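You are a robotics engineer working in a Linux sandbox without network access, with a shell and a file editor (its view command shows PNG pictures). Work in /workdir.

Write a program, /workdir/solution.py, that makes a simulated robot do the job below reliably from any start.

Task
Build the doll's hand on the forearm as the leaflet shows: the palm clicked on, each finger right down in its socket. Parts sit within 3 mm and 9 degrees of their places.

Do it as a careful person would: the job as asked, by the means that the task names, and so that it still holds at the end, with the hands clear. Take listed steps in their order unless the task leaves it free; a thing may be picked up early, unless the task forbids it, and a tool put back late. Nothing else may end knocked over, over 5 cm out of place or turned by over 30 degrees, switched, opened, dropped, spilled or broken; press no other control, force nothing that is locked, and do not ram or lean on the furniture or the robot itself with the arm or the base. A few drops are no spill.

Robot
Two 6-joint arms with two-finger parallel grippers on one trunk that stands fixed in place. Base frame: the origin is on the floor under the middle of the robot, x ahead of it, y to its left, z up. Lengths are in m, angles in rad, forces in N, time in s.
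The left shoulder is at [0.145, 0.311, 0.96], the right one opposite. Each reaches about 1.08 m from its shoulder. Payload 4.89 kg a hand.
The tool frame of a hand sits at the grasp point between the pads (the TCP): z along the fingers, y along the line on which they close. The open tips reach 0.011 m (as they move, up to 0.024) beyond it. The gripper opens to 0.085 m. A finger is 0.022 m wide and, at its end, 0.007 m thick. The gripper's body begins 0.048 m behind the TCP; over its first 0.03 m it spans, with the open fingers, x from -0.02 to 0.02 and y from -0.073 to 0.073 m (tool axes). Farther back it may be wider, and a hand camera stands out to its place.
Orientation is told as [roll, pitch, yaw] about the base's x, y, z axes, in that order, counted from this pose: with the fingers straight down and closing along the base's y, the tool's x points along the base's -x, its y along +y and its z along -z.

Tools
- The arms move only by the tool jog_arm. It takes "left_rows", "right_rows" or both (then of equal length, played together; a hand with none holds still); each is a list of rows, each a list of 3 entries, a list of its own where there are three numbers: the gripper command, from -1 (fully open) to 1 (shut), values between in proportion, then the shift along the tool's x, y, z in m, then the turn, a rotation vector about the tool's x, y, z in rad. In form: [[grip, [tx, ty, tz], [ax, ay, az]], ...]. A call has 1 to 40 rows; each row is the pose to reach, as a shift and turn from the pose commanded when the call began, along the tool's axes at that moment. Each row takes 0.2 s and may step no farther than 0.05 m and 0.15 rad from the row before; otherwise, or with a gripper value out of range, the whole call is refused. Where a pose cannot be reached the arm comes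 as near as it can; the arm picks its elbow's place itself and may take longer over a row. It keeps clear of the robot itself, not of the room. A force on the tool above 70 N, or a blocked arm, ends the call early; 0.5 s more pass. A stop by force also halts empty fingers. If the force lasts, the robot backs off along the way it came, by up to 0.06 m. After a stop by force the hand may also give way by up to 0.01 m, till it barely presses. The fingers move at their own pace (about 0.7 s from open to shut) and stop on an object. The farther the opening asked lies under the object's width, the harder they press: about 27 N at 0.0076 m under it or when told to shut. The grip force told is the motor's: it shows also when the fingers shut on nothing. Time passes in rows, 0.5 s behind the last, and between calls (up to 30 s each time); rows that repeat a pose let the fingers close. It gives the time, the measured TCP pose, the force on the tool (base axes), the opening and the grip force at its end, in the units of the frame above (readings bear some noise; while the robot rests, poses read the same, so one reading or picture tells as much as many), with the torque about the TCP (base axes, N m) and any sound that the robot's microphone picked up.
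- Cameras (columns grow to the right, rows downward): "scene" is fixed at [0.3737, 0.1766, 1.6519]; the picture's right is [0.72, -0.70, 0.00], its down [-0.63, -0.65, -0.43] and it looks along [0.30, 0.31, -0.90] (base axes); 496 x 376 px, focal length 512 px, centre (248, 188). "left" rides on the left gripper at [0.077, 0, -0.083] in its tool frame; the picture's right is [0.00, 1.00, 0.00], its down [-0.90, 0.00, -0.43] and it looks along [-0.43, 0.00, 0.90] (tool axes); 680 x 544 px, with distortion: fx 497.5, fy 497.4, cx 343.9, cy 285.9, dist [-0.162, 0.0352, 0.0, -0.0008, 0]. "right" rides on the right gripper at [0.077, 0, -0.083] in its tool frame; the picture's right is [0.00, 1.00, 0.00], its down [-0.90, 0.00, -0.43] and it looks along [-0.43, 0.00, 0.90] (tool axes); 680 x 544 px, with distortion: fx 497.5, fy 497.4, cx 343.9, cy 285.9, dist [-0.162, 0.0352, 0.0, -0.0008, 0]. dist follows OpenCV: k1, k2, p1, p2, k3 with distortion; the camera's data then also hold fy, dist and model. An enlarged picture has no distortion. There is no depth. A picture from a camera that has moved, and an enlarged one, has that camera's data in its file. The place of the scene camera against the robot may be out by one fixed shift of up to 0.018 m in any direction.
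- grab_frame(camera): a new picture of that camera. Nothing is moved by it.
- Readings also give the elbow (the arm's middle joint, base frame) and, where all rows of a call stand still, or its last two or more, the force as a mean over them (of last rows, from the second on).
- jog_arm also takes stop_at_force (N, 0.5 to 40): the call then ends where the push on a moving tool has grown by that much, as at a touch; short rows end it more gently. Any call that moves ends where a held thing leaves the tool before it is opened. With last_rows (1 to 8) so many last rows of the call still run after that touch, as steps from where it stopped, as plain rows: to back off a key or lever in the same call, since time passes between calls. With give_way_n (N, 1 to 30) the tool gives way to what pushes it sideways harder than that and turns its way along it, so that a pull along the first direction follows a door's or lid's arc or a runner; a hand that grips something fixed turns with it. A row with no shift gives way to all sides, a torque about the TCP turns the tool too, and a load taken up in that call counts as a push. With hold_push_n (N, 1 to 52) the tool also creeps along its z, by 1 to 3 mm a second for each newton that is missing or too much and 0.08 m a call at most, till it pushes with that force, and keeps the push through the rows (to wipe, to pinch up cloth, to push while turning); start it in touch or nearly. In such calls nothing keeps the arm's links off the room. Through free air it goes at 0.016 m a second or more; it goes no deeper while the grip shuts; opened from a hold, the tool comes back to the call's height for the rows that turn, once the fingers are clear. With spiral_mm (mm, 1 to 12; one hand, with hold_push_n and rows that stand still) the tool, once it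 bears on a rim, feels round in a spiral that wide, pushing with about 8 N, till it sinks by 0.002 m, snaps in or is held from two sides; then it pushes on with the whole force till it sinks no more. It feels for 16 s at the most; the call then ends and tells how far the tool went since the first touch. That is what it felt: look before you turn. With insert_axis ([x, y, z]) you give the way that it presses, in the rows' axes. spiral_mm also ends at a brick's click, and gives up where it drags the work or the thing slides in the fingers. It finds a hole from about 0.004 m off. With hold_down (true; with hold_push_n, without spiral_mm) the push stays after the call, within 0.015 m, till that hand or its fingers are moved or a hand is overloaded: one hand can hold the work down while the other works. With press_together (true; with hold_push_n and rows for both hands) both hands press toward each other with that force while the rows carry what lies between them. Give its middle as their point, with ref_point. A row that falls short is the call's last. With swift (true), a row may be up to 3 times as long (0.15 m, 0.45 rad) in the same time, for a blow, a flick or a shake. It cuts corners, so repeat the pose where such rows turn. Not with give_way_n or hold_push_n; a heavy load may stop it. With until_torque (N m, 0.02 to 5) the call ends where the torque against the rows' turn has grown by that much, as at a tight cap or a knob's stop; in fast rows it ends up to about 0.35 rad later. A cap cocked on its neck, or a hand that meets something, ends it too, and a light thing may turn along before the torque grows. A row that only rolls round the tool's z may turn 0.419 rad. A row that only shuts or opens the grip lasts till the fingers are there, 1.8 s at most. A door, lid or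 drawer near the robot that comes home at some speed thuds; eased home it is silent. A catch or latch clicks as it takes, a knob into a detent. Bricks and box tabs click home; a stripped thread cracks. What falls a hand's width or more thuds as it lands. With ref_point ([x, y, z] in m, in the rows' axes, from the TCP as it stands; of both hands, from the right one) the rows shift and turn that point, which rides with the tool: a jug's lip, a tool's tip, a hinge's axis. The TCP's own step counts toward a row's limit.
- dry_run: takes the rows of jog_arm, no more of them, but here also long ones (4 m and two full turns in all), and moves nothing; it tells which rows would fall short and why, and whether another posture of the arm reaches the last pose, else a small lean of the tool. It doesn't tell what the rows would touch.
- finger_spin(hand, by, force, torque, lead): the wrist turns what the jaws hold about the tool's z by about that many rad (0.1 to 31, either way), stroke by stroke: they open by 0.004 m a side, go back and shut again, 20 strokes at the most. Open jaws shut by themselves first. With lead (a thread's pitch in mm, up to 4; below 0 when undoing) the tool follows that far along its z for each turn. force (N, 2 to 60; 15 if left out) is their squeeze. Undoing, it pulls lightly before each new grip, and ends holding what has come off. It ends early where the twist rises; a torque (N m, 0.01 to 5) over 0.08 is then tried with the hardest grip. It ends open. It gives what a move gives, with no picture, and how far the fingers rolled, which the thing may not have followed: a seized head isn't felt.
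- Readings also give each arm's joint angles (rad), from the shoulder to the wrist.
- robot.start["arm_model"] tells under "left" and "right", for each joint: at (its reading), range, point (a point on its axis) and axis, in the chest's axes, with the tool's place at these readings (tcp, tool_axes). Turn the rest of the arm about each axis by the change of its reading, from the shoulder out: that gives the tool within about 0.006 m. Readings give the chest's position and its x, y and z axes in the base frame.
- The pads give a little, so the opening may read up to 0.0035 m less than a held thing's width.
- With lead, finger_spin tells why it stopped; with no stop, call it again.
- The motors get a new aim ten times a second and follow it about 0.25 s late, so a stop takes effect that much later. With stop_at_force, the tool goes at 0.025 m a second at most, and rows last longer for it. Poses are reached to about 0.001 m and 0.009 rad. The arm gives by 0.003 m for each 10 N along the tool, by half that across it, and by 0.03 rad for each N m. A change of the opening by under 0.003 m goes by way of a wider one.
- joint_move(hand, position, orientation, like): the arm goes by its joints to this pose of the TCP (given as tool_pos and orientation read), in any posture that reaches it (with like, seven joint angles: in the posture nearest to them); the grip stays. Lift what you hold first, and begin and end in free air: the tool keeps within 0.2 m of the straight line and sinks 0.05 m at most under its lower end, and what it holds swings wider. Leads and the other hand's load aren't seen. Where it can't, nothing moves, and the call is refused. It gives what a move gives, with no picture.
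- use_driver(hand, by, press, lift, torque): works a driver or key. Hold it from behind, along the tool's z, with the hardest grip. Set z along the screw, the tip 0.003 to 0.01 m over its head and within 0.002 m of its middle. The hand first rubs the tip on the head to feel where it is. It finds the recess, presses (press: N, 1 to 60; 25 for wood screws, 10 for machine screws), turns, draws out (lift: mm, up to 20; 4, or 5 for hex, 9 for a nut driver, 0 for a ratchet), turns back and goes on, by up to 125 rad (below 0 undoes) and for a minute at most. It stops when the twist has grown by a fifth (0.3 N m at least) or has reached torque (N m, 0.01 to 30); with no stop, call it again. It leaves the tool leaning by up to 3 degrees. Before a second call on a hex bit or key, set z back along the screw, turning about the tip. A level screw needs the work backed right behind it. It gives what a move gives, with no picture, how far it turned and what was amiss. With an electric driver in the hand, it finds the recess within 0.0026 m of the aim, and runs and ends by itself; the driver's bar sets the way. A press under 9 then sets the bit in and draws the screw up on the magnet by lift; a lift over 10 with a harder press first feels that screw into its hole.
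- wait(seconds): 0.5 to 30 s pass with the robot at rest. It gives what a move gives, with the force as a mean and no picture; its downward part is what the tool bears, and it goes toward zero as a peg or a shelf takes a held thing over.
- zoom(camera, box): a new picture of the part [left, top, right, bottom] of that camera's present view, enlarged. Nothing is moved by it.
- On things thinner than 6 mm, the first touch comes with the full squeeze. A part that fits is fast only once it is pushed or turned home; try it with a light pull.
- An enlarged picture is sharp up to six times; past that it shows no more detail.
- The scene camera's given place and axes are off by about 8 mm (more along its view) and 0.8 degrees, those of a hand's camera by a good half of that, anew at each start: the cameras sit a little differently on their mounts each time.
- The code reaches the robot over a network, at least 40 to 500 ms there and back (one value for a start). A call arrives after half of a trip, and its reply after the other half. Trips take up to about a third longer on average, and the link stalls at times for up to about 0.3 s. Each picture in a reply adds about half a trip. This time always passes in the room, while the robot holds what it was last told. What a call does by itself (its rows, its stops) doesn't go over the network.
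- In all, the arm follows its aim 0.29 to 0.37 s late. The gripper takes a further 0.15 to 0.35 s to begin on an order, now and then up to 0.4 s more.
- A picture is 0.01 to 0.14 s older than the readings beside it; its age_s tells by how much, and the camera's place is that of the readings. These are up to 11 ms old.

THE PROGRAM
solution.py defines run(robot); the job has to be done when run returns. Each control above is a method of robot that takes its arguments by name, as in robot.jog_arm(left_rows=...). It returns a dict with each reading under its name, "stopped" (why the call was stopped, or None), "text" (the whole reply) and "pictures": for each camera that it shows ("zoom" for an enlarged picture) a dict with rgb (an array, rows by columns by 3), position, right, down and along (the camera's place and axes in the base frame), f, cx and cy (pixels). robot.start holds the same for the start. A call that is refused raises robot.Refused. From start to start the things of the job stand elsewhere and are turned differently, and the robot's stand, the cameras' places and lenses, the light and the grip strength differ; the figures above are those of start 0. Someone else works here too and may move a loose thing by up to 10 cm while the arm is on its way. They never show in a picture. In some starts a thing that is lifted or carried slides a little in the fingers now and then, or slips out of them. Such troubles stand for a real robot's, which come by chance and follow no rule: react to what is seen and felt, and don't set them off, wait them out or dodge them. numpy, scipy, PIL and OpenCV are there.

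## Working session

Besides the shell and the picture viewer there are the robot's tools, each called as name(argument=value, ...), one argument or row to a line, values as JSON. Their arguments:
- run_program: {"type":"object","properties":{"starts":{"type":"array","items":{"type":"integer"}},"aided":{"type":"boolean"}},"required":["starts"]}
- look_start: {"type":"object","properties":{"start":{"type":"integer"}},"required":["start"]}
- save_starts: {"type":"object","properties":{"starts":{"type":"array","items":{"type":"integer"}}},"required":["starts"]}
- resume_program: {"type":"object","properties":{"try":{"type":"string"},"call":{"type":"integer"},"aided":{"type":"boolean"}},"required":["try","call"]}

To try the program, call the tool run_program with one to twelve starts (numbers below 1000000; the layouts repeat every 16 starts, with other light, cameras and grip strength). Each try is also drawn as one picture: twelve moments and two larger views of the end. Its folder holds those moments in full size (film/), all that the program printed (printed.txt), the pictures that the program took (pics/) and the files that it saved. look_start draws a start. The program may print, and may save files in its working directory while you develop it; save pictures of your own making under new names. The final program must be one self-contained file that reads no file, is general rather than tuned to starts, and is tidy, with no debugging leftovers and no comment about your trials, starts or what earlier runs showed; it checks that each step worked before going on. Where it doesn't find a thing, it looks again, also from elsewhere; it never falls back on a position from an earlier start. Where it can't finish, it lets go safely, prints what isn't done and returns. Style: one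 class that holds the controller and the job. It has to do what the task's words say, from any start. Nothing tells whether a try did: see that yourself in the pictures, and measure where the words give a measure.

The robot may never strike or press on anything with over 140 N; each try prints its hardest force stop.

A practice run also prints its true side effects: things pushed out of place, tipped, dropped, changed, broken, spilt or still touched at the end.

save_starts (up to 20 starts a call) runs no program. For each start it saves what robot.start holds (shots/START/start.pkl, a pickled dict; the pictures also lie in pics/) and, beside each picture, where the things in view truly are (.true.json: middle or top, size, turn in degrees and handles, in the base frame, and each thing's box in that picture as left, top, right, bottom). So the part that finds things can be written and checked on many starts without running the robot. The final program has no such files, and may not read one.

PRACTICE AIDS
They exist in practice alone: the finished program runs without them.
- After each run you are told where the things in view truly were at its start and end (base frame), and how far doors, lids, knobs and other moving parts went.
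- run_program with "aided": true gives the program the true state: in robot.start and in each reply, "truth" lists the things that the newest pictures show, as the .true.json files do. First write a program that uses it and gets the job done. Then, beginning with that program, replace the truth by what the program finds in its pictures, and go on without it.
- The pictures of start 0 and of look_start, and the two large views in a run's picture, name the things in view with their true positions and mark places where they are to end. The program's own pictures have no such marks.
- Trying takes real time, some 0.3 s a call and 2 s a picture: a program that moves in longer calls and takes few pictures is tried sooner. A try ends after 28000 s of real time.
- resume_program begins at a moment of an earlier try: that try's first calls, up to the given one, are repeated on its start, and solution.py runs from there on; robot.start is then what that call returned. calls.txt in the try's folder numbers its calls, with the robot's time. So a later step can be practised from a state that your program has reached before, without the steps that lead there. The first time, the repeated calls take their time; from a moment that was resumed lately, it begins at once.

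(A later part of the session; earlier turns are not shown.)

```bash
cd /workdir; sed -n 780,1123p dev/core.py
```

```text
        known = [without] if without and without.pose is not None else []
        pictures = self.behind_parts(pictures)
        for item in (*self.fingers, self.board, self.rack, self.cuff, self.palm, self.tang, self.ring):
            slab = item.colour == 'board'
            if not item.done and item is not without:
                bodies = [apply(other.pose, p.points) for other in known + slab * [self.stand] for p in other.shape
                          if slab or p.colour != 'board']
                views = [self.hide(self.beside_stand(picture), bodies) for picture in pictures]
                if item.pose is not None and np.mean([self.shows(p, apply(item.pose, item.skin)) for p in views]) > 0.6:
                    slack = (5, 5, 0.1, 0.1, 0.1, 3) if slab else (5, 5, len(views) ** 2, 2, 2, 5)
                    quality, pose = self.refit(item, views, slack)
                    item.pose = pose if quality > 0.8 * GOOD_FIT else None
                if item.pose is None:
                    item.pose = self.detect(item, views)
                if item.pose is not None:
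                    known.append(item)

    def inspect(self, part, point):
        """Takes a close look at a place from two sides and tells whether the part is there."""
        pictures = self.look_twice(point, 0.28, 2.5, part)
        part.pose = self.detect(part, [self.beside_stand(picture) for picture in pictures], near=point)
        self.take_stock(pictures, without=part)
        if part.pose is None:
            part.false_leads.append(point)
            return False
        if part is not self.palm:
            part.pose = self.settled(part, part.pose)
        part.last_seen = apply(part.pose, part.middle)
        return True

    def locate(self, part):
        """Finds a part: where it was last seen, else on sweeps of the bench from several sides."""
        if part.pose is not None and self.inspect(part, apply(part.pose, part.middle)):
            return
        likely = part.last_seen
        if likely is None:
            likely = apply(self.stand.pose, [-0.12 if part.kind == 'finger' else 0.14, 0.04, 0])
        for lean, yaw, least in ((0.35, 0, 0.4), (0, 0, 0.3), (0.35, -1.3, 0.2), (0.35, 1.3, 0.2)):
            for place in self.places(likely, 0.17, 0.4):
                self.fly(self.view(place, 0.38, lean, yaw))
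                picture = self.snap(place, 1.4)
                self.take_stock([picture])
                for _ in range(4):
                    if part.pose is None:
                        part.pose = self.detect(part, self.behind_parts([self.beside_stand(picture)]), least=least)
                    if part.pose is None:
                        break
                    if self.inspect(part, apply(part.pose, part.middle)):
                        return
            part.false_leads = []
        raise LookupError(f'the {part.name} is nowhere to be seen')

    # Planning

    def crowding(self, tool, grip, obstacles, way):
        """The cost of little room around the gripper, on its way to a tool pose and when it leaves along a way."""
        room = self.leeway + 4 * (apply(tool, grip.corners)[:, 2].min() - self.bench)
        back, out = tool @ shift(0, 0, -0.04), shift(*way / 2) @ tool
        for pose in (tool, shift(*way) @ tool, *(shift(0, 0, up) @ low for up in (0, 0.035, 0.07, 0.1, 0.13) for low in (out, back))):
            if room < MM:
                return np.inf
            x, y, z = inv(pose)[:3] @ obstacles
            near = (z < 0.03) & (np.abs(y) < 0.085) & (np.abs(x) < np.where(z > -0.07, 0.03, 0.115))
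            points = np.array([x[near], np.abs(y[near]), z[near]])
            low, high = grip.boxes[:, 0, :, None] - points, points - grip.boxes[:, 1, :, None]
            high[:, 2] = 4 * high[:, 2] + self.leeway
            room = np.maximum(low, high).max(1).min(initial=room)
        return 8 * ramp(room, 6 * MM, 0) ** 2 if room >= MM else np.inf

    def cheapest(self, poses, extra, grip, obstacles, limit):
        """Of several poses of a part, the one that is easiest to reach with a grip: (cost, pose), or (limit, None)."""
        tools = [pose @ grip.pose for pose in poses]
        costs = [self.effort(tool) for tool in tools]
        best = limit, None
        for i in np.argsort(costs):
            if costs[i] < best[0]:
                cost = costs[i] + extra(tools[i]) + 0.2 * self.effort(shift(0, 0, max(0, self.bench + 0.26 - tools[i][2, 3])) @ tools[i])
                if cost < best[0]:
                    best = min(best, (cost + self.crowding(tools[i], grip, obstacles, self.way_out(poses[i])), poses[i]), key=first)
        return best

    def way_out(self, pose):
        return 0.04 * (pose[:3, 2] if pose[2, 2] > 0.3 else np.array([0, 0, 1]))

    def plan(self, part):
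        """The cheapest grasp that takes a part and seats it, else lays it down better: grip, start, goal, whether it seats."""
        obstacles = np.vstack(self.clouds(part))
        obstacles = np.vstack([obstacles.T, np.ones(len(obstacles))])
        starts = [part.pose @ spin for spin in part.turns]
        if part.kind == 'hoop' and part.pose[2, 2] < 0.5:
            starts += [start @ shift(*2 * part.middle) @ DOWN for start in starts]
        seats = [self.seat(part) @ spin for spin in part.turns]

        def tried(tool):
            return sum(6 * ramp(norm(tool - failed), 0.8, 0) for failed in self.failed_grasps)

        def askew(tool):
            return 0 if part is self.cuff else 1.5 * (1 - tool[:2, 0] @ self.stand.pose[:2, 0])

        for self.leeway in (2 * MM, 7 * MM):
            usable = sorted(part.grips, key=lambda grip: grip.cost)
            for goals in [seats] + [self.resting_places(part, lies) for lies in part.lies]:
                least, best, tested, usable = np.inf, None, usable, []
                for grip in takewhile(lambda grip: grip.cost < least, tested):
                    take, start = self.cheapest(starts, tried, grip, obstacles, least - grip.cost)
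                    if start is not None:
                        usable.append(grip)
                        put, goal = self.cheapest(goals, askew, grip, obstacles, least - grip.cost - take)
                        if goal is not None:
                            least, best = grip.cost + take + put, (grip, start, goal, goals is seats)
                if best:
                    return best
        raise Setback(f'there is no room to take the {part.name}')

    def resting_places(self, part, lies):
        """Poses on free spots for a part that must be set down and taken anew; a finger points toward the robot."""
        spots = [np.r_[apply(part.pose, part.middle)[:2], self.bench]]
        for slab, places in ((self.board, (-45, -15, 15, 45)), (self.rack, (-30, 0, 30))):
            if slab.pose is not None:
                spots += [apply(slab.pose, slab.middle + [0, y * MM, 0]) for y in places]
        obstacles = np.vstack(self.clouds(part))
        free = [spot for spot in spots if norm((obstacles[obstacles[:, 2] > spot[2] + 3 * MM] - spot)[:, :2], axis=1).min() > 0.035]
        rests = [spin @ lie for lie in lies for spin in spins(12)]
        if part.kind == 'finger':
            rests = [rest for rest in rests if rest[:2, 2] @ (self.shoulder - self.stand.pose[:3, 3])[:2] > 0]
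        bodies = [apply(rest, part.skin) for rest in rests]
        return [shift(*spot - np.r_[body[:, :2].mean(0), body[:, 2].min()]) @ rest for spot in free for rest, body in zip(rests, bodies)]

    # Handling a part

    def offset(self, part, pose):
        """Height over its seat, distance from the seat's axis and angle of a part at a pose."""
        error = inv(self.seat(part)) @ pose
        slant = norm(rotvec(error)) if part is self.palm else np.arccos(min(abs(error[2, 2]), 1))
        point = part.middle if part.kind == 'hoop' else np.array([0, 0, PEG * MM / 2])
        miss = apply(error, point) - point
        return miss[2], norm(miss[:2]), slant

    def sits(self, part):
        height, aside, slant = self.offset(part, part.pose)
        return (part.pressed or part.kind == 'hoop') and height < 2.8 * MM and aside < 2.5 * MM and slant < 11 * DEG

    def started(self, part):
        """Whether a part is so far in or on its seat that a push will bring it home."""
        if part.pose is None:
            return False
        height, aside, slant = self.offset(part, part.pose)
        return -4 * MM < height < part.entry - 2 * MM and aside < 3 * MM and slant < 11 * DEG

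    def grasp(self, part, grip, start):
        """Checks the part's place from close by, goes down on it gently and shuts the gripper."""
        self.failed_grasps.append(start @ grip.pose)
        self.set_opening(grip.opening, 1)
        self.fly(start @ grip.pose @ shift(0, 0, -0.04))
        middle = apply(part.pose, part.middle)
        quality, pose = self.refit(part, [self.beside_stand(self.snap(middle, 3))], (1.5, 1.5, 0.2, 0.2, 0.2, 2))
        if quality > 0.3 and norm(apply(pose, part.middle) - middle) < 4 * MM:
            start, part.pose = pose @ inv(part.pose) @ start, pose
        elif self.clear_sight(self.tool, middle, part) > 0.5:
            raise Setback(f'the {part.name} is not where it was')
        tool = start @ grip.pose
        self.creep(tool @ shift(0, 0, -0.03))
        self.creep(tool)
        self.set_opening(0, 4)
        if not -4 < self.opening - grip.width < 2.5:
            self.let_go(grip)
            raise Setback(f'the gripper missed the {part.name}')
        miss = (inv(self.tool) @ tool)[:3, 3] * [1, 0, 1]
        part.pressed = False
        self.held = SimpleNamespace(part=part, grip=grip, pose=shift(*miss) @ inv(grip.pose), taken=start)

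    def let_go(self, grip):
        if self.held:
            self.held.part.pose, self.held.part.last_seen = self.tool @ self.held.pose, self.tool[:3, 3]
            self.held = None
        self.set_opening(grip.opening)
        path = [self.aim @ shift(0, 0, -back * MM) for back in (12, 25, 40, 52, 58)]
        self.jog(path + path[-1:])
        self.grip = -1.0

    def lift(self):
        way = self.way_out(self.held.taken)
        self.move(shift(*0.5 * way) @ self.aim, 0.004)

    def track_held(self, picture):
        """Refits the held part, which may have slid between the pads."""
        part, pose = self.held.part, self.tool @ self.held.pose
        axes = self.tool @ shift(0, 0, 0.017)
        quality, pose = max((self.fit([picture], part.shape, pose, (0.05, 0.3, 4, 0.5, 2, 0.5) if part is self.palm else (0.05, 0.3, 4, 0.2, 0.2, 0.2), axes, (3, 2, 1.2, 0.8, 0.8),
                                      axes @ shift(0, 0, slid * MM) @ inv(axes) @ pose) for slid in (0, 4, 8)),
                            key=first)
        if quality > 0.3:
            self.held.pose = inv(self.tool) @ pose

    def holding_at(self, goal, height):
        """The tool pose that has the held part at a height over a goal."""
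        return goal @ shift(0, 0, height) @ inv(self.held.pose)

    def look_over_stand(self, goal):
        """From above, checks where the stand is and how the part lies in the hand."""
        for _ in range(3):
            (heading, _, _, roll), _ = self.posture(self.stand.pose @ self.holding_at(goal, 0))
            top = apply(self.stand.pose, [0, 0, 0.1])
            self.fly(self.view(top + apply(turn(0, 0, heading + roll), [0.05, 0, 0]), 0.2, 0.42, roll))
            picture = self.snap((top + apply(self.tool @ self.held.pose, self.held.part.middle)) / 2, 1.7)
            self.track_held(picture)
            if self.track_stand([picture]):
                return
            self.follow_stand()
        raise Setback('the stand is not to be seen past the held part')

    def push_home(self, goal):
        """Presses the held part toward its seat, giving way sideways. Tells whether it got there."""
        part = self.held.part
        self.sounds = ''
        for feel in ({'give_way_n': 1}, {'spiral_mm': 2.5}):
            self.jog([self.aim] * (40 if part.kind == 'hoop' else 28), hold_push_n=part.push,
                     insert_axis=(-self.held.pose[:3, 2]).tolist(), **feel)
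            height = (inv(self.stand.pose @ goal) @ self.tool @ self.held.pose)[2, 3]
            if 'snap' in self.sounds if part is self.palm else height < (2 if part.kind == 'finger' else 8) * MM:
                part.pressed = True
                break
        else:
            part.pressed = height < 2 * MM
        return part.pressed

    def insert(self, goal):
        """Brings the held part over its seat, looks at both once more and puts it in."""
        part = self.held.part
        self.look_over_stand(goal)
        self.fly(self.holding_at(self.stand.pose @ goal, part.entry + 0.045))
        for attempt in range(3):
            self.creep(self.holding_at(self.stand.pose @ goal, part.entry + 7 * MM))
            picture = self.snap(apply(self.tool @ self.held.pose, part.middle / 2), 2.2)
            self.track_held(picture)
            in_view = self.shows(picture, apply(self.stand.pose @ goal, [(0, y, 0) for y in (-0.012, 0.012)])).any()
            if not self.track_stand([picture], 2) and (in_view or attempt):
                self.look_over_stand(goal)
                self.fly(self.holding_at(self.stand.pose @ goal, part.entry + 0.045))
            self.creep(self.holding_at(self.stand.pose @ goal, part.entry + 3 * MM))
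            if self.push_home(goal):
                return
        self.move(self.holding_at(self.stand.pose @ goal, part.entry + 0.03), 0.015)
        raise Setback(f'the {part.name} does not go in')

    def set_down(self, goal):
        part = self.held.part
        self.fly(self.holding_at(goal, 0.03))
        self.track_held(self.snap(apply(self.tool @ self.held.pose, part.middle), 2.2))
        self.creep(self.holding_at(goal, 0.015))
        self.move(self.holding_at(goal, -2 * MM), 0.003, stop_at_force=4)
        self.let_go(self.held.grip)

    def check(self, latest):
        """Looks at the hand from its flat side and marks which parts sit where they belong."""
        for _ in range(3):
            yaw = self.front_yaw()
            centre = apply(self.stand.pose, [0.008, 0, 0.125 if self.palm.done else 0.09])
            self.fly(self.view(centre, 0.26, 0.85, yaw if abs(yaw) < 1.8 else wrap(yaw + np.pi)))
            picture = self.snap(centre, 2.2)
            if self.track_stand([self.hide(picture, [apply(self.seat(latest), latest.skin)])]):
                break
            self.follow_stand()
        else:
            raise Setback('the stand is hard to make out')
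        for part in self.parts:
            if part is latest or part.done and part not in (self.cuff, self.palm):
                seat = self.seat(part)
                pictures = self.behind_parts([picture], part, self.palm, self.cuff)
                problem = pictures, [p for p in part.shape if p.kind != 'hole'], seat, (0.7, 0.7, 5, 4, 4, 2), seat @ shift(0, 0, 6 * MM)
                quality, pose = max((self.fit(*problem, np.geomspace(4, part.coarseness, 5), seat @ shift(0, 0, height * MM))
                                     for height in (0, 6, 12)), key=first)
                part.pose = pose if quality > 0.33 else None
                part.done = part.pose is not None and self.sits(part)

    def build(self, part):
        """One try at a part, from wherever it is."""
        if part.pressed or self.started(part) or part.pose is None and part.last_seen is not None:
            self.check(part)
        if not (part.done or part.colour == 'plain' and self.started(part)):
            self.locate(part)
            part.done = self.sits(part)
        if part.done:
            return
        grip, start, goal, direct = self.plan(part)
        self.grasp(part, grip, start)
        if direct and self.started(part):
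            self.push_home(inv(self.stand.pose) @ shift(*(self.seat(part) - start)[:3, 3]) @ start)
        else:
            self.lift()
            if not direct:
                return self.set_down(goal)
            self.insert(inv(self.stand.pose) @ goal)
        self.let_go(grip)
        self.check(part)

    def recover(self):
        """After a setback: puts back what is held and makes sure of the stand."""
        if self.held:
            self.set_down(self.held.taken)
        self.follow_stand()

    def get_bearings(self):
        self.find_stand()
        self.calibrate()
        self.find_front()

    def attempt(self, step, *arguments):
        try:
            step(*arguments)
            return True
        except (Setback, self.robot.Refused) as trouble:
            print(f'Setback: {trouble}')
            return False

    def build_hand(self):
        self.park_right_arm()
        if not any(self.attempt(self.get_bearings) for _ in range(4)):
            raise LookupError('the stand could not be made out')
        tries = {part.name: 0 for part in self.parts}
        while part := next((part for part in self.parts if not part.done), None):
            tries[part.name] += 1
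            if tries[part.name] > 11:
                raise LookupError(f'the {part.name} could not be put in place')
            if tries[part.name] % 4 == 0 and part.pose is not None:
                part.false_leads, part.pose = [apply(part.pose, part.middle)], None
            if not self.attempt(self.build, part):
                any(self.attempt(self.recover) for _ in range(2))
            elif part.done:
                self.failed_grasps = []

    def run(self):
        try:
            self.build_hand()
            print('The hand is built.')
        except LookupError as trouble:
            print(f'Stopped: {trouble}. Not done:', ', '.join(part.name for part in self.parts if not part.done))
        if self.held:
            self.attempt(self.let_go, self.held.grip)
        self.attempt(self.move, shift(0, 0, 0.03) @ self.aloft(self.aim))


def run(robot):
    HandBuilder(robot).run()
```

```bash
cd /workdir; cat dev/tail.py; cat dev/x_drop.py; cat dev/k.py; cat dev/show.sh dev/mk.sh dev/res.py; ls runs/019_start34
```

```text
# ---------------------------------------------------------------- development only
import base64, sys, time, pickle, traceback, builtins
np.set_printoptions(suppress=True, precision=1, linewidth=200)
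OUT = None
HOOKS = {}
MAXCALLS = 520
RESUME = None
MAIN = lambda B: B.run()


def dbg(*a):
    print(*a, file=OUT, flush=True)


class Spy:
    def __init__(s, robot):
        s.robot, s.start, s.Refused, s.n, s.T, s.t, s.log, s.B = robot, robot.start, robot.Refused, 0, {}, 0, [], None
        s.note(robot.start)
        s.states = {}

    def note(s, r):
        s.t = r.get('t', s.t)
        for t in r.get('truth') or []:
            s.T[t['name']] = dict(t, at=s.t)

    def __getattr__(s, name):
        def call(**kw):
            if s.n >= MAXCALLS:
                raise RuntimeError('call budget')
            s.states[s.n] = s.B.state()
            try:
                r = getattr(s.robot, name)(**kw)
            except s.Refused as e:
                dbg('      REFUSED', name, e)
                raise
            s.n += 1
            s.note(r)
            B = s.B
            chain = '/'.join(f.name for f in traceback.extract_stack()[:-1] if hasattr(HandBuilder, f.name) and f.name not in ('run', 'build_hand', 'attempt', 'snap', 'jog'))
            if r.get('pictures') and name in ('zoom', 'grab_frame'):
                p = dict(next(iter(r['pictures'].values())))
                p['jpg'] = cv2.imencode('.jpg', p.pop('rgb')[..., ::-1], [cv2.IMWRITE_JPEG_QUALITY, 93, cv2.IMWRITE_JPEG_SAMPLING_FACTOR, cv2.IMWRITE_JPEG_SAMPLING_FACTOR_444])[1]
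                s.log.append(dict(n=s.n, tag=chain, pic=p, tool=B.tool.copy(), op=B.opening / 1e3, T={k: dict(v) for k, v in s.T.items()}, t=s.t, before=B.state(), part=B.now))
                dbg(f'    #{s.n} t={s.t:.0f} PIC[{len(s.log) - 1}] {chain}')
            elif name == 'jog_arm' and 'left_rows' in kw:
                row = kw['left_rows'][-1]
                goal = B.aim @ shift(*row[1]) @ turn(*row[2])
                tool = shift(*r['left_tool_pos'])
                tool[:3, :3] = Rotation.from_euler('xyz', r['left_orientation']).as_matrix() @ DOWN[:3, :3]
                e = inv(goal) @ tool
                opt = {k: v for k, v in kw.items() if k not in ('left_rows', 'insert_axis')}
                dbg(f'    #{s.n} t={s.t:.0f} {chain.split("/", 1)[-1]} x{len(kw["left_rows"])} at', tool[:3, 3] * 1e3, 'rpy', np.degrees(r['left_orientation']).round(), 'err', e[:3, 3] * 1e3, (rotvec(e) * 1e3).round(),
                    'F', r['left_force'], 'op', r['left_opening'], opt or '', r['stopped'] or '', r.get('heard') or '')
                if 'hold_push_n' in kw or norm(e[:3, 3]) > 0.01 and not opt:
                    dbg('       TEXT', r['text'].split('left_tool_pos')[0][:400].replace('\n', ' | '), r['left_joint angles'])
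            else:
                dbg(f'    #{s.n} t={s.t:.0f} {name}', r.get('stopped') or '')
            return r
        return call


class Dev(HandBuilder):
    now = ''

    def items(s):
        return (s.stand, s.board, s.tang, s.rack, *s.parts)

    def state(s):
        return dict(mount=s.mount.copy(), tint=s.tint, bench=s.bench, items={i.name: (None if i.pose is None else i.pose.copy(), i.done) for i in s.items()}, pressed=[i.name for i in s.items() if i.pressed],
                    held=s.held and (s.held.part.name, s.held.pose.copy(), s.held.grip, s.held.taken), grip=s.grip, aim=s.aim.copy(), last_seen={i.name: i.last_seen for i in s.items()})

    def restore(s, S, reply):
        s.read(reply)
        s.mount, s.tint, s.bench, s.aim, s.grip = S['mount'], S['tint'], S['bench'], s.tool, S.get('grip', 1)
        for i in s.items():
            i.pose, i.done = S['items'].get(i.name, (None, False))
            i.last_seen = S.get('last_seen', {}).get(i.name)
            i.pressed = i.done or i.name in S.get("pressed", ())
        if S['held']:
            part = next(p for p in s.parts if p.name == S['held'][0])
            s.held = SimpleNamespace(part=part, pose=S['held'][1], grip=S['held'][2] if len(S['held']) > 2 else part.grips[0], taken=S['held'][3] if len(S['held']) > 2 else part.pose)
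        s.park_right_arm = s.get_bearings = lambda: None

    def truth(s, item):
        key = {'red finger': 'thumb', 'board': 'parts board', 'rack': 'finger rack'}.get(item.name, item.name.split()[0])
        return next((t for k, t in s.robot.T.items() if key in k), None)

    def err(s, item, pose):
        t = s.truth(item)
        if pose is None:
            return 'None'
        c = apply(pose, [0.0037 * (item.name == 'palm'), 0, (t['size'][2] / 2 if t else 0)])
        mine = 'tilt %.0f yaw %.0f' % (np.arccos(np.clip(pose[2, 2], -1, 1)) / DEG, np.arctan2(pose[1, 0], pose[0, 0]) / DEG)
        return f"{(c - t['centre']) * 1e3} {mine} (true {t['tilt']} {t['yaw']:.0f} age {s.robot.t - t['at']:.0f})" if t else f'{c * 1e3} {mine}'

    def build(s, part):
        s.now = part.name
        dbg('=====', part.name)
        super().build(part)

    def attempt(s, step, *a):
        try:
            step(*a)
            return True
        except (Setback, s.robot.Refused) as e:
            dbg('  SETBACK', e)
            print(f'#{s.robot.n} setback: {e}')
            return False

    def fit(s, *a, **k):
        s.q, pose = super().fit(*a, **k)
        s.qs = getattr(s, 'qs', [])[-8:] + [round(s.q, 2)]
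        return s.q, pose


def after(name, say):
    def method(s, *a, **k):
        t0 = time.process_time()
        r = getattr(HandBuilder, name)(s, *a, **k)
        try:
            dbg(f'  {name} [{time.process_time() - t0:.1f}s]', say(s, r, *a, **k))
        except Exception as e:
            dbg('  ', name, 'say failed', repr(e))
        if s.robot.log:
            s.robot.log[-1]['after'] = s.state()
        if name in HOOKS:
            HOOKS[name](s, r, *a)
        return r
    if hasattr(HandBuilder, name):
        setattr(Dev, name, method)


after('find_stand', lambda s, r: (s.err(s.stand, s.stand.pose), s.tint))
after('calibrate', lambda s, r: f'{s.err(s.stand, s.stand.pose)} mount {s.mount[:3, 3] * 1e3} {rotvec(s.mount) * 1e3} q {s.qs[-5:]}')
after('find_front', lambda s, r: s.err(s.stand, s.stand.pose))
after('follow_stand', lambda s, r: s.err(s.stand, s.stand.pose))
after('track_stand', lambda s, r, *a: f'{r} q {s.q:.2f} {s.err(s.stand, s.stand.pose)}')
after('track_held', lambda s, r, *a: f'q {s.qs[-3:]} in hand {s.held.pose[:3, 3] * 1e3} moved {(s.held.pose @ s.held.grip.pose)[:3, 3] * 1e3} {rotvec(s.held.pose @ s.held.grip.pose) / DEG} vs truth {s.err(s.held.part, s.tool @ s.held.pose)}')
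after('take_stock', lambda s, r, *a, **k: '\n' + '\n'.join(f'        {i.name}: {s.err(i, i.pose)}' for i in s.items()[1:] if not i.done and i.pose is not None))
after('inspect', lambda s, r, part, *a: f'{part.name} {s.err(part, part.pose)}')
after('plan', lambda s, r, part: r and f'direct {r[3]} leeway {s.leeway} cost {r[0].cost:.1f} opening {r[0].opening} in part {r[0].pose[:3, 3] * 1e3} z {r[0].pose[:3, 2].round(2).tolist()} take {s.posture(r[1] @ r[0].pose)[0] / DEG} put {s.posture(r[2] @ r[0].pose)[0] / DEG}')
after('grasp', lambda s, r, part, *a: f'op {s.opening:.1f} {s.err(part, s.tool @ s.held.pose)}')
after('push_home', lambda s, r, goal: f'{r} at {(inv(s.stand.pose @ goal) @ s.tool @ s.held.pose)[:3, 3] * 1e3} {s.sounds}')
after('check', lambda s, r, *a: '\n' + '\n'.join(f'        {p.name}: done {p.done} offset {np.array(s.offset(p, p.pose)) / [MM, MM, DEG]} {s.err(p, p.pose)}' for p in s.parts if p.pose is not None and (p.done or p is a[0])) + f' q {s.qs}')


def run(robot):
    global OUT
    OUT = open('dbg.txt', 'w')
    spy = Spy(robot)
    if RESUME:
        spy.start, S, spy.n = pickle.loads(base64.b64decode(RESUME))
        spy.start['pictures']['left']['rgb'] = np.zeros((544, 680, 3), np.uint8)
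    B = spy.B = Dev(spy)
    try:
        if RESUME:
            B.restore(S, robot.start if 'left_tool_pos' in robot.start else robot.wait(seconds=0.5))
        MAIN(B)
    except Exception:
        dbg(traceback.format_exc())
        print(traceback.format_exc()[-200:])
    print(f'calls {spy.n} pictures {len(spy.log)} t {spy.t:.0f} cpu {time.process_time():.0f}')
    pickle.dump(spy.log, open('log.pkl', 'wb'))
    start = {k: v for k, v in spy.start.items() if k not in ('pictures', 'truth')}
    start['pictures'] = {'left': {k: v for k, v in spy.start['pictures']['left'].items() if k != 'rgb'}}
    pickle.dump((start, spy.states), open('states.pkl', 'wb'))


DROPS = {'cuff', 'palm', 'pink finger', 'red finger', 'green finger', 'yellow finger', 'purple finger', 'ring'}
MAXCALLS = 1000


def drop_lift(s):
    HandBuilder.lift(s)
    part = s.held.part
    if part.name in DROPS and not RESUME_DONE(s, part):
        DROPS.discard(part.name)
        rng = np.random.default_rng(int(abs(s.robot.start['left_tool_pos'][0]) * 1e5 + s.robot.start['pictures']['left']['f'] * 100) + s.robot.n)
        top = apply(s.stand.pose, [0, 0, 0.1])
        roll = s.posture(s.aim)[0][3]
        heading = s.posture(s.stand.pose @ DOWN)[0][0]
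        target = s.view(top + apply(turn(0, 0, heading + 0.8), [0.05, 0, 0]), 0.2, 0.42, 0.8)
        here = s.aloft(s.aim)
        s.move(here)
        pose = s.aloft(next(s.between(here, target, [rng.uniform(0.3, 1)])))
        s.move(pose)
        s.grip, s.held = 1 - 2 * (s.held.grip.width + 10) / 85, None
        s.jog([s.aim] * 4)
        s.grip, part.pose, part.last_seen = -1.0, None, s.tool[:3, 3]
        raise Setback(f'DROP the {part.name}')


RESUME_DONE = lambda s, part: False
Dev.lift = drop_lift


def drop_attempt(s, step, *a):
    try:
        step(*a)
        return True
    except (Setback, s.robot.Refused) as e:
        dbg('  SETBACK', e)
        s.notes.append(' '.join(w for w in str(e).split() if w not in ('the', 'is', 'finger', 'there') and w not in s.now.split())[:22])
        return False


Dev.attempt = drop_attempt


def MAIN(B):
    B.notes = []
    B.park_right_arm()
    B.get_bearings()
    for part in list(B.parts):
        if part.done or part is B.ring and not B.fingers[3].done:
            continue
        B.notes, n0 = [], B.robot.n
        try:
            for k in range(6):
                if not B.attempt(B.build, part):
                    any(B.attempt(B.recover) for _ in range(2))
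                elif part.done:
                    B.failed_grasps = []
                    break
                else:
                    B.notes.append('.')
        except LookupError as e:
            B.notes.append('LOST')
        t = B.truth(part)
        print(f"{part.name.split()[0]} #{n0} {'ok' if part.done else 'FAIL %s t%d' % ([round(c * 1e3) for c in t['centre']], t['tilt'])}", '|'.join(n for n in B.notes if n != 'DROP'), end='; ')
        if not part.done:
            B.failed_grasps = []
            if part is B.palm:
                break
            B.parts.remove(part)
            part.pose = None
    print([p.name for p in B.parts if not p.done])
import sys,time,json,glob,re,pickle; sys.path.insert(0,'/workdir/dev')
from core import *
from sheet import sheet
np.set_printoptions(suppress=True,precision=2,linewidth=170)
class Fake:
    class Refused(Exception): pass
    def __init__(s,k=0): s.start=pickle.load(open(f'/workdir/shots/{k}/start.pkl','rb'))
_L={}
def load(n):
    if n not in _L:
        d=sorted(glob.glob(f'/workdir/runs/{n}') or glob.glob(f'/workdir/runs/{n}*'))[0]
        _L[n]=pickle.load(open(d+'/log.pkl','rb'))
        fs=sorted(glob.glob(d+'/pics/*_zoom.png'),key=lambda f:int(f.split('/')[-1].split('_')[0])); zs=[e for e in _L[n] if e['pic']['f']>0 and not e['tag'].endswith('find_stand')]
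        if len(fs)==len(zs):
            for e,f in zip(zs,fs): e['file']=f
    return _L[n]
def rgb(e):
    p=e['pic']
    if 'png' in p: return cv2.imdecode(p['png'],1)
    if 'rgb' in p: return p['rgb']
    return (cv2.imread(e['file']) if 'file' in e else cv2.imdecode(p['jpg'],1))[...,::-1].copy()
def items(B): return (B.stand,B.board,B.tang,B.rack,*B.parts)
def named(B,name): return next(i for i in items(B) if i.name.startswith(name))
def restore(e,when='before',cls=None):
    B=(cls or HandBuilder)(Fake()); S=e.get(when,e['before']); B.mount,B.tint,B.bench=S['mount'],S['tint'],S['bench']; B.tool=B.aim=e['tool']; B.opening=e['op']*1e3
    for i in items(B):
        if i.name in S['items']: i.pose,i.done=S['items'][i.name]
    if S['held']: B.held=SimpleNamespace(part=named(B,S['held'][0]),pose=S['held'][1])
    return B
def pic(B,e):
    d=dict(e['pic']); d['rgb']=rgb(e); p=B.develop(d); p.rgb=d['rgb']; op=e['op']*1e3
    return B.hide(p,[apply(e['tool']@side,list(product(*box.T))) for box in gripper_boxes(op,op)[:3] for side in spins(2)])
def tr(T,item):
    key={'red finger':'thumb','board':'parts board','rack':'finger rack'}.get(item.name,item.name.split()[0])
    return next((t for k,t in T.items() if key in k),None)
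def err(T,item,pose):
    t=tr(T,item)
    if pose is None: return 'None'
    if t is None: return '%s'%(pose[:3,3]*1e3)
    c=apply(pose,[0.0037*(item.name=='palm'),0,t['size'][2]/2])
    return '%s tilt %.0f/%d yaw %.0f/%d'%(((c-t['centre'])*1e3).round(1),np.arccos(np.clip(pose[2,2],-1,1))/DEG,t['tilt'],np.arctan2(pose[1,0],pose[0,0])/DEG,t['yaw'])
def draw(B,p,things,gain=1.3):
    im=np.clip(p.rgb*gain,0,255).astype(np.uint8).copy(); im[p.hidden,2]=160
    for shape,pose in things:
        if pose is None: continue
        for c,P,px,n in B.outline(p,shape,pose):
            for q in px: cv2.circle(im,(int(q[0]*16),int(q[1]*16)),20,(0,255,0) if c not in('green','teal') else (255,0,255),-1,cv2.LINE_AA,4)
    return im
def overlay(e,when='after'):
    B=restore(e,when); p=pic(B,e)
    th=[(i.shape,B.tool@B.held.pose if B.held and B.held.part is i else i.pose) for i in items(B)]
    return draw(B,p,th)
if __name__=='__main__':   # k.py run:idx,idx-idx run:regex ... [cols w]
    S=[]; num=[int(a) for a in sys.argv[1:] if a.isdigit()]
    for a in sys.argv[1:]:
        if ':' not in a: continue
        n,q=a.split(':'); L=load(n)
        if q[0].isdigit():
            for r in q.split(','):
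                r=[int(x) for x in r.split('-')]; S+=[(n,i,L[i]) for i in range(r[0],r[-1]+1)]
        else: S+=[(n,i,e) for i,e in enumerate(L) if re.search(q,e['part']+' '+e['tag'])]
    raw='raw' in sys.argv
    sheet([np.clip(rgb(e)*1.3,0,255).astype(np.uint8) if raw else overlay(e) for _,_,e in S[:24]],[f"{n}:{i} {e['part']} {e['tag'].split('/')[-1]}" for n,i,e in S],cols=num[0] if num else 3,w=num[1] if len(num)>1 else 560,flip=True)
#!/bin/bash
# show.sh run [from] [to]: condensed log
f=$(ls -d /workdir/runs/$1*/dbg.txt | head -1)
awk -v a=${2:-0} -v b=${3:-99999} '{ if (match($0,/^    #[0-9]+/)) n=substr($0,6,RLENGTH-5)+0; if (n>=a && n<=b) print }' $f | grep -vE '^    #.*(fly/move|settle|set_opening x1 )' | grep -E -v "${X:-^XXX}" | cut -c1-${W:-215} | sed 's/build\/build\///; s/build\///'
#!/bin/bash
# mk.sh [extra files]: solution.py = core + tail + extras
cd /workdir/dev; cat core.py tail.py "$@" > ../solution.py; python3 -m py_compile ../solution.py; rm -rf ../__pycache__
# res.py run call [pic index] -> x_res.py
import sys,os,base64
from k import *
run,call=sys.argv[1],int(sys.argv[2]); d='/workdir/runs/'+run
if os.path.exists(d+'/states.pkl'):
    start,states=pickle.load(open(d+'/states.pkl','rb')); S=states[call]
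else:
    s0=Fake(int(run.split('start')[1])%16).start
    start={k:v for k,v in s0.items() if k not in('pictures','truth')}; start['pictures']={'left':{k:v for k,v in s0['pictures']['left'].items() if k!='rgb'}}
    S=load(run)[int(sys.argv[3])]['after']
open('x_res.py','w').write('RESUME = %r\n'%base64.b64encode(pickle.dumps((start,S,call))).decode())
print({k:v[1] for k,v in S['items'].items()},S['held'] and S['held'][0])
calls.txt
dbg.txt
film
film.png
log.pkl
pics
printed.txt
solution.py
states.pkl
```

```bash
cd /workdir; awk '{ if (match($0,/^    #[0-9]+/)) n=substr($0,6,RLENGTH-5)+0; if (n>=116 && n<=190) print }' runs/019_start34/dbg.txt | cut -c1-330 | grep -v '^        ' | head -130; cat runs/019_start34/printed.txt
```

```text
    #116 t=302 PIC[35] build/build/check
  track_stand [0.0s] True q 0.82 [-0.5 -0.2  0.9] tilt 0 yaw -99 (true 0 -99 age 0)
  check [0.1s] 
===== pink finger
    #117 t=306 build/locate/inspect/look_twice/fly/move x12 at [628.  417.9 943.9] rpy [ 0.  5. 14.] err [ 0.7 -1.1  0.2] [ 1.  1. -7.] F [0.6, 0.3, 0.3] op 0.0854   
    #118 t=306 PIC[36] build/build/locate/inspect/look_twice
    #119 t=309 build/locate/inspect/look_twice/fly/move x6 at [592.6 520.6 945.2] rpy [-0.  6. 25.] err [ 0.8  1.  -1.1] [ 3.  5. -2.] F [0.2, 0.0, -0.7] op 0.0854   
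    #120 t=309 PIC[37] build/build/locate/inspect/look_twice
  take_stock [0.6s] 
  inspect [1.2s] pink finger [-0.3  0.2 -0.8] tilt 0 yaw -9 (true 0 -103 age 0)
  plan [0.0s] direct True leeway 0.002 cost 3.0 opening 17.7 in part [ 0.  0. 51.] z [0.0, 0.0, -1.0] take [19.   0.  -0.   2.4] put [ 19.   10.4 -18.4  44.9]
    #121 t=314 build/grasp/set_opening x1 at [592.7 520.5 945.3] rpy [-0.  6. 25.] err [-0.  -0.1 -0.1] [-1.  0. -0.] F [0.0, 0.3, 0.1] op 0.0178   
    #122 t=315 build/grasp/fly/move x3 at [635.2 477.3 920. ] rpy [ 0.  0. 21.] err [ 0.8 -0.7  0.2] [-2.  1.  3.] F [0.6, -0.2, -0.5] op 0.0178   
    #123 t=320 build/grasp/fly/creep/move x15 at [636.7 476.9 826.1] rpy [ 0.  0. 21.] err [-0.5 -1.6  1.1] [0. 0. 3.] F [0.8, 0.6, 0.2] op 0.0178 {'stop_at_force': 6}  
    #124 t=320 PIC[38] build/build/grasp
    #125 t=323 build/grasp/creep/move x4 at [635.  478.5 817.8] rpy [ 0.  0. 22.] err [ 0.3  0.4 -0.6] [-0.  0. -4.] F [0.0, 0.8, 0.2] op 0.0178 {'stop_at_force': 6}  
    #126 t=326 build/grasp/creep/move x6 at [636.3 479.7 786.7] rpy [ 0.  0. 22.] err [-1.3  1.1  0.5] [-0.  0. -4.] F [-0.6, 0.5, -0.4] op 0.0178 {'stop_at_force': 6}  
    #127 t=329 build/grasp/set_opening x4 at [636.3 479.7 786.7] rpy [ 0.  0. 22.] err [0. 0. 0.] [0. 0. 0.] F [0.6, 0.5, 0.3] op 0.008   
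  grasp [0.1s] op 8.0 [ 0.1  0.2 -0.8] tilt 0 yaw 22 (true 1 -103 age 0)
    #128 t=331 build/lift/move x7 at [635.5 478.6 806.4] rpy [ 0.  0. 22.] err [ 1.2 -0.7  0.3] [-0.  2. -0.] F [0.0, -0.2, 0.1] op 0.008   
    #129 t=333 build/move x5 at [636.  480.2 946. ] rpy [ 0.  0. 22.] err [ 0.1  0.6 -0.3] [ 0.  2. -0.] F [-0.7, -0.1, 0.8] op 0.008   
    #130 t=336 build/move x9 at [686.3 411.8 944.6] rpy [-0.  1. 56.] err [2.  0.  1.1] [ 4. -1.  7.] F [0.2, -0.4, -0.4] op 0.008   
    #131 t=338 build x4 at [686.6 412.3 944.9] rpy [ 0.  1. 56.] err [1.4 0.  0.8] [-3.  2.  7.] F [0.0, 0.0, -0.6] op 0.0174   thud
  SETBACK DROP the pink finger
    #132 t=342 follow_stand/fly/move x11 at [ 624.2  365.3 1023.2] rpy [ 0. -1.  8.] err [ 0.4 -0.  -1.4] [-2. -6. -4.] F [-0.2, -0.2, -0.2] op 0.085   
    #133 t=342 PIC[39] recover/follow_stand
  track_stand [0.4s] True q 0.23 [-0.6 -0.3  0.9] tilt 0 yaw -99 (true 0 -99 age 0)
  follow_stand [0.4s] [-0.6 -0.3  0.9] tilt 0 yaw -99 (true 0 -99 age 0)
===== pink finger
    #134 t=346 build/check/fly/move x12 at [570.3 383.5 981.3] rpy [  0. -23. -10.] err [ 0.5 -0.5 -0.5] [-5. -4. -2.] F [-0.2, 0.0, 0.9] op 0.085   
    #135 t=346 PIC[40] build/build/check
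  track_stand [0.1s] True q 0.75 [-0.4 -0.1  0.9] tilt 0 yaw -99 (true 0 -99 age 0)
  check [0.1s] 
    #136 t=351 build/locate/fly/move x12 at [626.  399.4 997.1] rpy [ 0.  5. 12.] err [ 0.9 -0.2  0.2] [ 0. -2. -4.] F [0.1, 0.0, 0.3] op 0.085   
    #137 t=351 PIC[41] build/build/locate
  take_stock [0.8s] 
    #138 t=354 build/locate/fly/move x4 at [603.3 366.8 997.3] rpy [0. 5. 8.] err [-0.9 -0.8 -0.2] [-0. -3.  1.] F [0.1, 0.8, -0.4] op 0.085   
    #139 t=354 PIC[42] build/build/locate
  take_stock [0.2s] 
    #140 t=358 build/locate/fly/move x7 at [632.9 521.4 997.6] rpy [ 0.  5. 23.] err [ 0.9  1.5 -0.3] [-0. -4.  2.] F [-0.8, -0.1, 0.1] op 0.085   
    #141 t=358 PIC[43] build/build/locate
  take_stock [0.5s] 
    #142 t=364 build/locate/inspect/look_twice/fly/move x19 at [666.4 401.4 920. ] rpy [ -0.   5. -66.] err [-1.1  0.2  0.1] [ 3. -0. -1.] F [0.4, 0.0, -0.4] op 0.085   
    #143 t=364 PIC[44] build/build/locate/inspect/look_twice
    #144 t=367 build/locate/inspect/look_twice/fly/move x6 at [766.3 450.7 919.4] rpy [ -0.   5. -63.] err [0.5 0.8 0.8] [ 4. -2. -4.] F [0.3, 0.3, -0.4] op 0.085   
    #145 t=367 PIC[45] build/build/locate/inspect/look_twice
  take_stock [0.1s] 
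  inspect [0.8s] pink finger [-0.4  0.2  0.5] tilt 90 yaw 167 (true 90 -103 age 0)
  plan [1.4s] direct True leeway 0.002 cost 9.3 opening 17.7 in part [-21.   0.  28.] z [1.0, 0.0, -0.0] take [  9.4  -0.   -0.  157.2] put [-12.  -32.1  65.9  61.2]
    #146 t=372 build/grasp/set_opening x1 at [766.2 450.8 919.1] rpy [ -0.   5. -63.] err [0.5 0.6 0.9] [ 3. -2. -3.] F [-0.1, -0.1, 1.2] op 0.0179   
    #147 t=377 build/grasp/fly/move/move x21 at [752.  422.6 920.2] rpy [ 2. -1. 52.] err [ 0.9 -0.9 -0. ] [-1.  1. -1.] F [0.5, 0.1, -0.5] op 0.0179   
    #148 t=382 build/grasp/fly/move/move x21 at [738.3 397.1 920.6] rpy [ -0.  -0. 167.] err [ 0.7  0.5 -0.1] [ 4. -6. -6.] F [0.1, -0.6, 0.4] op 0.0179   
    #149 t=389 build/grasp/fly/creep/move x19 at [738.1 397.6 795.1] rpy [ -0.  -0. 167.] err [0.3 0.1 0.4] [ 4. -6. -4.] F [-1.5, -0.4, 0.7] op 0.0179 {'stop_at_force': 6}  
    #150 t=389 PIC[46] build/build/grasp
    #151 t=392 build/grasp/creep/move x4 at [739.  397.4 784.9] rpy [ -0.  -0. 167.] err [0.7 0.1 0.5] [ 4. -6.  4.] F [-0.6, 0.4, 0.1] op 0.0179 {'stop_at_force': 6}  
    #152 t=395 build/grasp/creep/move x6 at [738.5 396.9 755.8] rpy [  0.   0. 167.] err [ 0.3  0.7 -0.4] [-3.  4. -5.] F [-0.4, 0.2, -0.1] op 0.0179 {'stop_at_force': 6}  
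    #153 t=397 build/grasp/set_opening x4 at [738.6 396.9 755.8] rpy [  0.   0. 167.] err [ 0.4  0.5 -0.3] [-2.  3. -4.] F [-0.8, 1.1, 0.2] op 0.0076   
  grasp [0.1s] op 7.6 [ 0.1  0.4 -1.5] tilt 90 yaw -50 (true 90 -102 age 0)
    #154 t=400 build/lift/move x7 at [738.8 396.8 775.5] rpy [  0.   0. 167.] err [0.5 0.5 0.1] [-2.  2. -3.] F [-0.4, 0.5, 0.0] op 0.0076   
    #155 t=402 build/insert/look_over_stand/fly/move x5 at [738.5 397.8 919.8] rpy [  0.   0. 167.] err [-0.  -0.5  0.9] [-3. -2. -3.] F [0.0, 1.1, 0.1] op 0.0076   
    #156 t=406 build/insert/look_over_stand/fly/move x19 at [694.  408.7 927.5] rpy [ 0.  1. 73.] err [-0.  -0.2  0.4] [-3. -1. -0.] F [-0.6, 0.5, -0.5] op 0.0076   
    #157 t=406 PIC[47] build/build/insert/look_over_stand
  track_held [0.1s] q [0.64, 0.63, 0.15] in hand [27.6  0.5 20.2] moved [-0.4  0.5 -0.8] [-0.  0. -0.] vs truth [-0.7  0.2 -0.5] tilt 91 yaw -115 (true 91 160 age 0)
  track_stand [0.1s] True q 0.85 [-0.5  0.6  0.9] tilt 0 yaw -99 (true 0 -99 age 0)
    #158 t=409 build/insert/fly/move x2 at [695.  409.4 968.7] rpy [ 0.  1. 73.] err [-1.  -0.9 -0.4] [-2. -1. -0.] F [0.3, -1.0, 0.4] op 0.0076   
    #159 t=413 build/insert/fly/move x17 at [661.7 403.3 968.4] rpy [-16. -69.  81.] err [ 0.2 -0.1 -0.9] [ 3. -2. -2.] F [0.6, -1.3, 0.6] op 0.0076   
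    #160 t=416 build/insert/fly/creep/move x6 at [662.1 403.9 938.2] rpy [-15. -69.  81.] err [ 0.7 -0.1  0.1] [ 1. -2. -2.] F [0.7, 0.1, 0.0] op 0.0076 {'stop_at_force': 6}  
    #161 t=419 build/insert/creep/move x7 at [660.2 390.9 903.1] rpy [-15. -69.  81.] err [ 0.2 -0.2  0.5] [ 3. -2. -1.] F [-0.6, -0.1, -0.2] op 0.0076 {'stop_at_force': 6}  
    #162 t=419 PIC[48] build/build/insert
  track_held [0.0s] q [0.7, 0.71, 0.68] in hand [27.6  0.3 19.9] moved [-0.4  0.3 -1.1] [-0. -0. -0.] vs truth [-0.5  0.6  0.1] tilt 21 yaw 65 (true 21 -136 age 0)
  track_stand [0.0s] True q 0.66 [-0.1  1.   0.9] tilt 0 yaw -98 (true 0 -99 age 0)
    #163 t=422 build/insert/creep/move x3 at [660.1 389.9 899. ] rpy [-14. -69.  81.] err [ 0.6 -0.3  0.3] [ 1. -0.  7.] F [-0.8, 0.1, 0.1] op 0.0076 {'stop_at_force': 6}  
    #164 t=428 build/insert/push_home x28 at [658.6 383.3 884.2] rpy [-16. -71.  83.] err [16.7  0.  -0.9] [  1. -31.  -1.] F [1.2, 3.0, 8.3] op 0.0076 {'hold_push_n': 9, 'give_way_n': 1}  
       TEXT t: 428.2 |  [0.213, 0.771, 0.0, 1.937, 3.257, 2.759, 1.087]
  push_home [0.0s] True at [ 0.  -0.  -0.2] 
    #165 t=431 build/let_go/set_opening x3 at [658.6 383.3 884.3] rpy [-16. -71.  83.] err [-0.1 -0.  -0. ] [ 0.  0. -0.] F [-0.3, -0.1, 0.4] op 0.017   
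    #166 t=433 build/let_go x6 at [636.4 331.9 899.7] rpy [-16. -71.  83.] err [ 3.1 -0.4 -0. ] [-2. -0. -1.] F [0.0, 0.1, -0.4] op 0.017   
    #167 t=436 build/check/fly/move x3 at [709.3 381.5 903.7] rpy [-53. -68. 123.] err [ 65.3 -40.4  99.4] [  -9. -103. -216.] F [64.0, 20.8, -13.6] op 0.0387  stopped in row 3 (left hand): the force on the tool passed its limit at 340 N (the readings are from after the stop); the commanded pose is now the measured one 
       TEXT t: 435.9 |  [0.209, 0.871, 0.0, 1.744, 3.274, 2.854, 1.196]
  SETBACK the arm was held up
    #168 t=442 follow_stand/fly/move x3 at [846.4 516.2 947. ] rpy [-84. -53. 163.] err [ 38.  -67.8 184.7] [ -89. -223. -367.] F [6.2, 5.6, 1.3] op 0.0244  stopped in row 3 (left hand): the force on the tool passed its limit at 231 N (the readings are from after the stop); the commanded pose is now the measured one 
       TEXT t: 441.6 |  [0.009, 1.211, 0.002, 1.023, 3.477, 2.932, 0.97]
  SETBACK the arm was held up
    #169 t=444 follow_stand/fly/move x2 at [861.1 554.5 972.9] rpy [-83. -55. 165.] err [29.9 14.4 42.8] [-41. -23.  41.] F [31.1, 15.6, 0.1] op 0.0437  stopped in row 2 (left hand): the force on the tool passed its limit at 220 N (the readings are from after the stop); the commanded pose is now the measured one 
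       TEXT t: 443.7 |  [-0.042, 1.216, 0.002, 0.934, 3.356, 2.929, 0.956]
  SETBACK the arm was held up
===== pink finger
    #170 t=445 build/check/fly/move x2 at [885.6 596.3 955.3] rpy [-78. -57. 160.] err [52.  14.5 49. ] [-20.  37.  47.] F [0.5, 7.1, 18.5] op 0.042  stopped in row 2 (left hand): the force on the tool passed its limit at 153 N (the readings are from after the stop); the commanded pose is now the measured one 
       TEXT t: 445.4 |  [-0.091, 1.246, 0.002, 0.873, 3.259, 2.866, 0.97]
  SETBACK the arm was held up
    #171 t=448 follow_stand/fly/move x2 at [918.3 723.6 972.9] rpy [-68. -47. 164.] err [ 23.    0.4 134.1] [-231.   13. -194.] F [125.0, 83.8, -120.8] op 0.0631  stopped in row 2 (left hand): the arm was blocked (arm near the robot's body); the commanded pose is now the measured one 
       TEXT t: 448.0 |  [-0.241, 1.267, 0.003, 0.607, 2.55, 2.798, 1.583]
  SETBACK the arm was held up
    #172 t=455 follow_stand/fly/move x1 at [698.6 978.1 906.4] rpy [ -90.   -5. -155.] err [-133.6  168.5  270.6] [  46. -501. -810.] F [-7.8, 52.4, 19.8] op 0.0203  stopped in row 1 (left hand): the force on the tool passed its limit at 197 N (the readings are from after the stop); the commanded pose is now the measured one pop
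       TEXT t: 455.3 |  [-0.595, 1.761, 0.003, -0.003, 3.318, 2.983, 1.501]
  SETBACK the arm was held up
===== pink finger
    #173 t=458 build/check/fly/move x3 at [ 641.7 1022.5  937. ] rpy [-100.   -4. -159.] err [-28.   60.4  64.3] [174.  61. -14.] F [1.5, 1.5, -0.3] op 0.0307  stopped in row 2 (left hand): the force on the tool passed its limit at 196 N (the readings are from after the stop); the commanded pose is now the measured one 
       TEXT t: 457.5 |  [-0.693, 1.763, 0.005, -0.002, 3.807, 2.77, 1.045]
  SETBACK the arm was held up
    #174 t=460 follow_stand/fly/move x3 at [ 641.9 1076.5 1091.6] rpy [ -96.   -1. -160.] err [ 13.8 -74.5  63.7] [-60.  21. -55.] F [-5.4, 9.1, 7.5] op 0.0744  stopped in row 3 (left hand): the force on the tool passed its limit at 277 N (the readings are from after the stop); the commanded pose is now the measured one 
       TEXT t: 459.6 |  [-0.745, 1.438, 0.005, 0.267, 3.541, 2.726, 1.3]
  SETBACK the arm was held up
    #175 t=462 follow_stand/fly/move/move x22 at [ 617.3 1105.1 1116.9] rpy [ -86.    6. -142.] err [-261.7  115.8  262.9] [ -297. -1231. -1564.] F [6.8, 5.6, -2.4] op 0.0769  stopped in row 1 (left hand): the force on the tool passed its limit at 70 N (the readings are from after the stop); the commanded pose is now the measure
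       TEXT t: 462.1 |  [-0.77, 1.272, 0.005, 0.393, 2.688, 3.0, 2.21]
  SETBACK the arm was held up
===== pink finger
    #176 t=463 build/check/fly/move/move x24 at [ 625.5 1126.8 1036.5] rpy [ -86.    3. -142.] err [-226.8  -22.4  309. ] [  -21. -1093. -1521.] F [11.8, 11.0, -6.0] op 0.0802  stopped in row 2 (left hand): the force on the tool passed its limit at 80 N (the readings are from after the stop); the commanded pose is now the measur
       TEXT t: 463.4 |  [-0.778, 1.429, 0.005, 0.246, 2.646, 3.004, 2.217]
  SETBACK the arm was held up
    #177 t=465 follow_stand/fly/move/move x25 at [ 629.4 1118.7  970.1] rpy [ -85.   -3. -142.] err [-201.   -35.9  316.6] [   52.  -985. -1486.] F [15.1, 14.2, -7.5] op 0.0848  stopped in row 3 (left hand): the force on the tool passed its limit at 85 N (the readings are from after the stop); the commanded pose is now the measu
       TEXT t: 464.9 |  [-0.768, 1.464, 0.005, 0.335, 2.677, 3.004, 2.204]
  SETBACK the arm was held up
    #178 t=466 follow_stand/fly/move x1 at [ 628.3 1117.4  974.2] rpy [ -85.   -3. -142.] err [-0.7 17.1  1.2] [ 0. -0.  0.] F [3.5, 14.4, 5.1] op 0.0842   
       TEXT t: 466.3 |  [-0.77, 1.454, 0.005, 0.347, 2.674, 3.004, 2.21]
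  SETBACK the arm was held up
===== pink finger
    #179 t=468 build/check/fly/move x1 at [ 628.  1117.1  976. ] rpy [ -85.   -3. -142.] err [ 0.4 14.9  1.3] [ 1. -1. -4.] F [3.2, 15.0, 10.9] op 0.0842   
       TEXT t: 467.6 |  [-0.77, 1.456, 0.005, 0.344, 2.679, 3.004, 2.203]
  SETBACK the arm was held up
    #180 t=469 follow_stand/fly/move x1 at [ 628.1 1117.1  975.2] rpy [ -85.   -3. -142.] err [ 0.9 15.7  1.3] [-1.  0.  7.] F [14.5, 15.8, -11.3] op 0.0842   
       TEXT t: 468.9 |  [-0.77, 1.447, 0.005, 0.361, 2.677, 3.004, 2.208]
  SETBACK the arm was held up
    #181 t=470 follow_stand/fly/move x1 at [ 628.4 1117.1  974.2] rpy [ -85.   -3. -142.] err [ 1.2 16.7  1.3] [ 0.  0. -1.] F [3.1, 12.5, 3.4] op 0.0848   
       TEXT t: 470.3 |  [-0.77, 1.452, 0.005, 0.353, 2.674, 3.004, 2.211]
  SETBACK the arm was held up
===== red finger
    #182 t=472 build/locate/inspect/look_twice/fly/move/move x21 at [ 630.1 1097.1  978.6] rpy [ -84.   -7. -143.] err [-187.1  -62.   187.1] [  167.  -857. -1482.] F [7.5, 7.6, -3.9] op 0.0844  stopped in row 5 (left hand): the arm was blocked (arm near the robot's body); the commanded pose is now the measured one 
       TEXT t: 472.2 |  [-0.752, 1.346, 0.005, 0.55, 2.693, 3.002, 2.218]
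  SETBACK the arm was held up
cuff #18 ok ; palm #70 ok ; pink #116 FAIL [841, 511, 734] t90 arm was held up|arm was held up|arm was held up|arm was held up|arm was held up|arm was held up|arm was held up|arm was held up|arm was held up|arm was held up|arm was held up|arm was held up|arm was held up|arm was held up|arm was held up; red #181 FAIL [681, 488, 755] t90 arm was held up|arm was held up|arm was held up|arm was held up|arm was held up|arm was held up|arm was held up|stand nowhere to be se|stand nowhere to be se|stand nowhere to be se|stand nowhere to be se|stand nowhere to be se|stand nowhere to be se|stand nowhere to be se|stand nowhere to be se|stand nowhere to be se|stand nowhere to be se; green #328 FAIL [728, 429, 734] t90 stand nowhere to be se|stand nowhere to be se|stand nowhere to be se|stand nowhere to be se|stand nowhere to be se|stand nowhere to be se|stand nowhere to be se|stand nowhere to be se|stand nowhere to be se|stand nowhere to be se|stand nowhere to be se|stand nowhere to be se|stand nowhere to be se|stand nowhere to be se|stand nowhere to be se|stand nowhere to be se|stand nowhere to be se; yellow #557 FAIL [722, 412, 734] t90 stand nowhere to be se|stand nowhere to be se|stand nowhere to be se|stand nowhere to be se|stand nowhere to be se|stand nowhere to be se|stand nowhere to be se|stand nowhere to be se|stand nowhere to be se|stand nowhere to be se|stand nowhere to be se|stand nowhere to be se|stand nowhere to be se|stand nowhere to be se|stand nowhere to be se|stand nowhere to be se|stand nowhere to be se; x=box)['pictures']['zoom'])
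                           ~~~~~~~~~~~~~~~^^^^^^^^^^^^^^^^^^^^^^^^
  File "solution.py", line 1154, in call
    raise RuntimeError('call budget')
RuntimeError: call budget

calls 1000 pictures 436 t 1992 cpu 180
```

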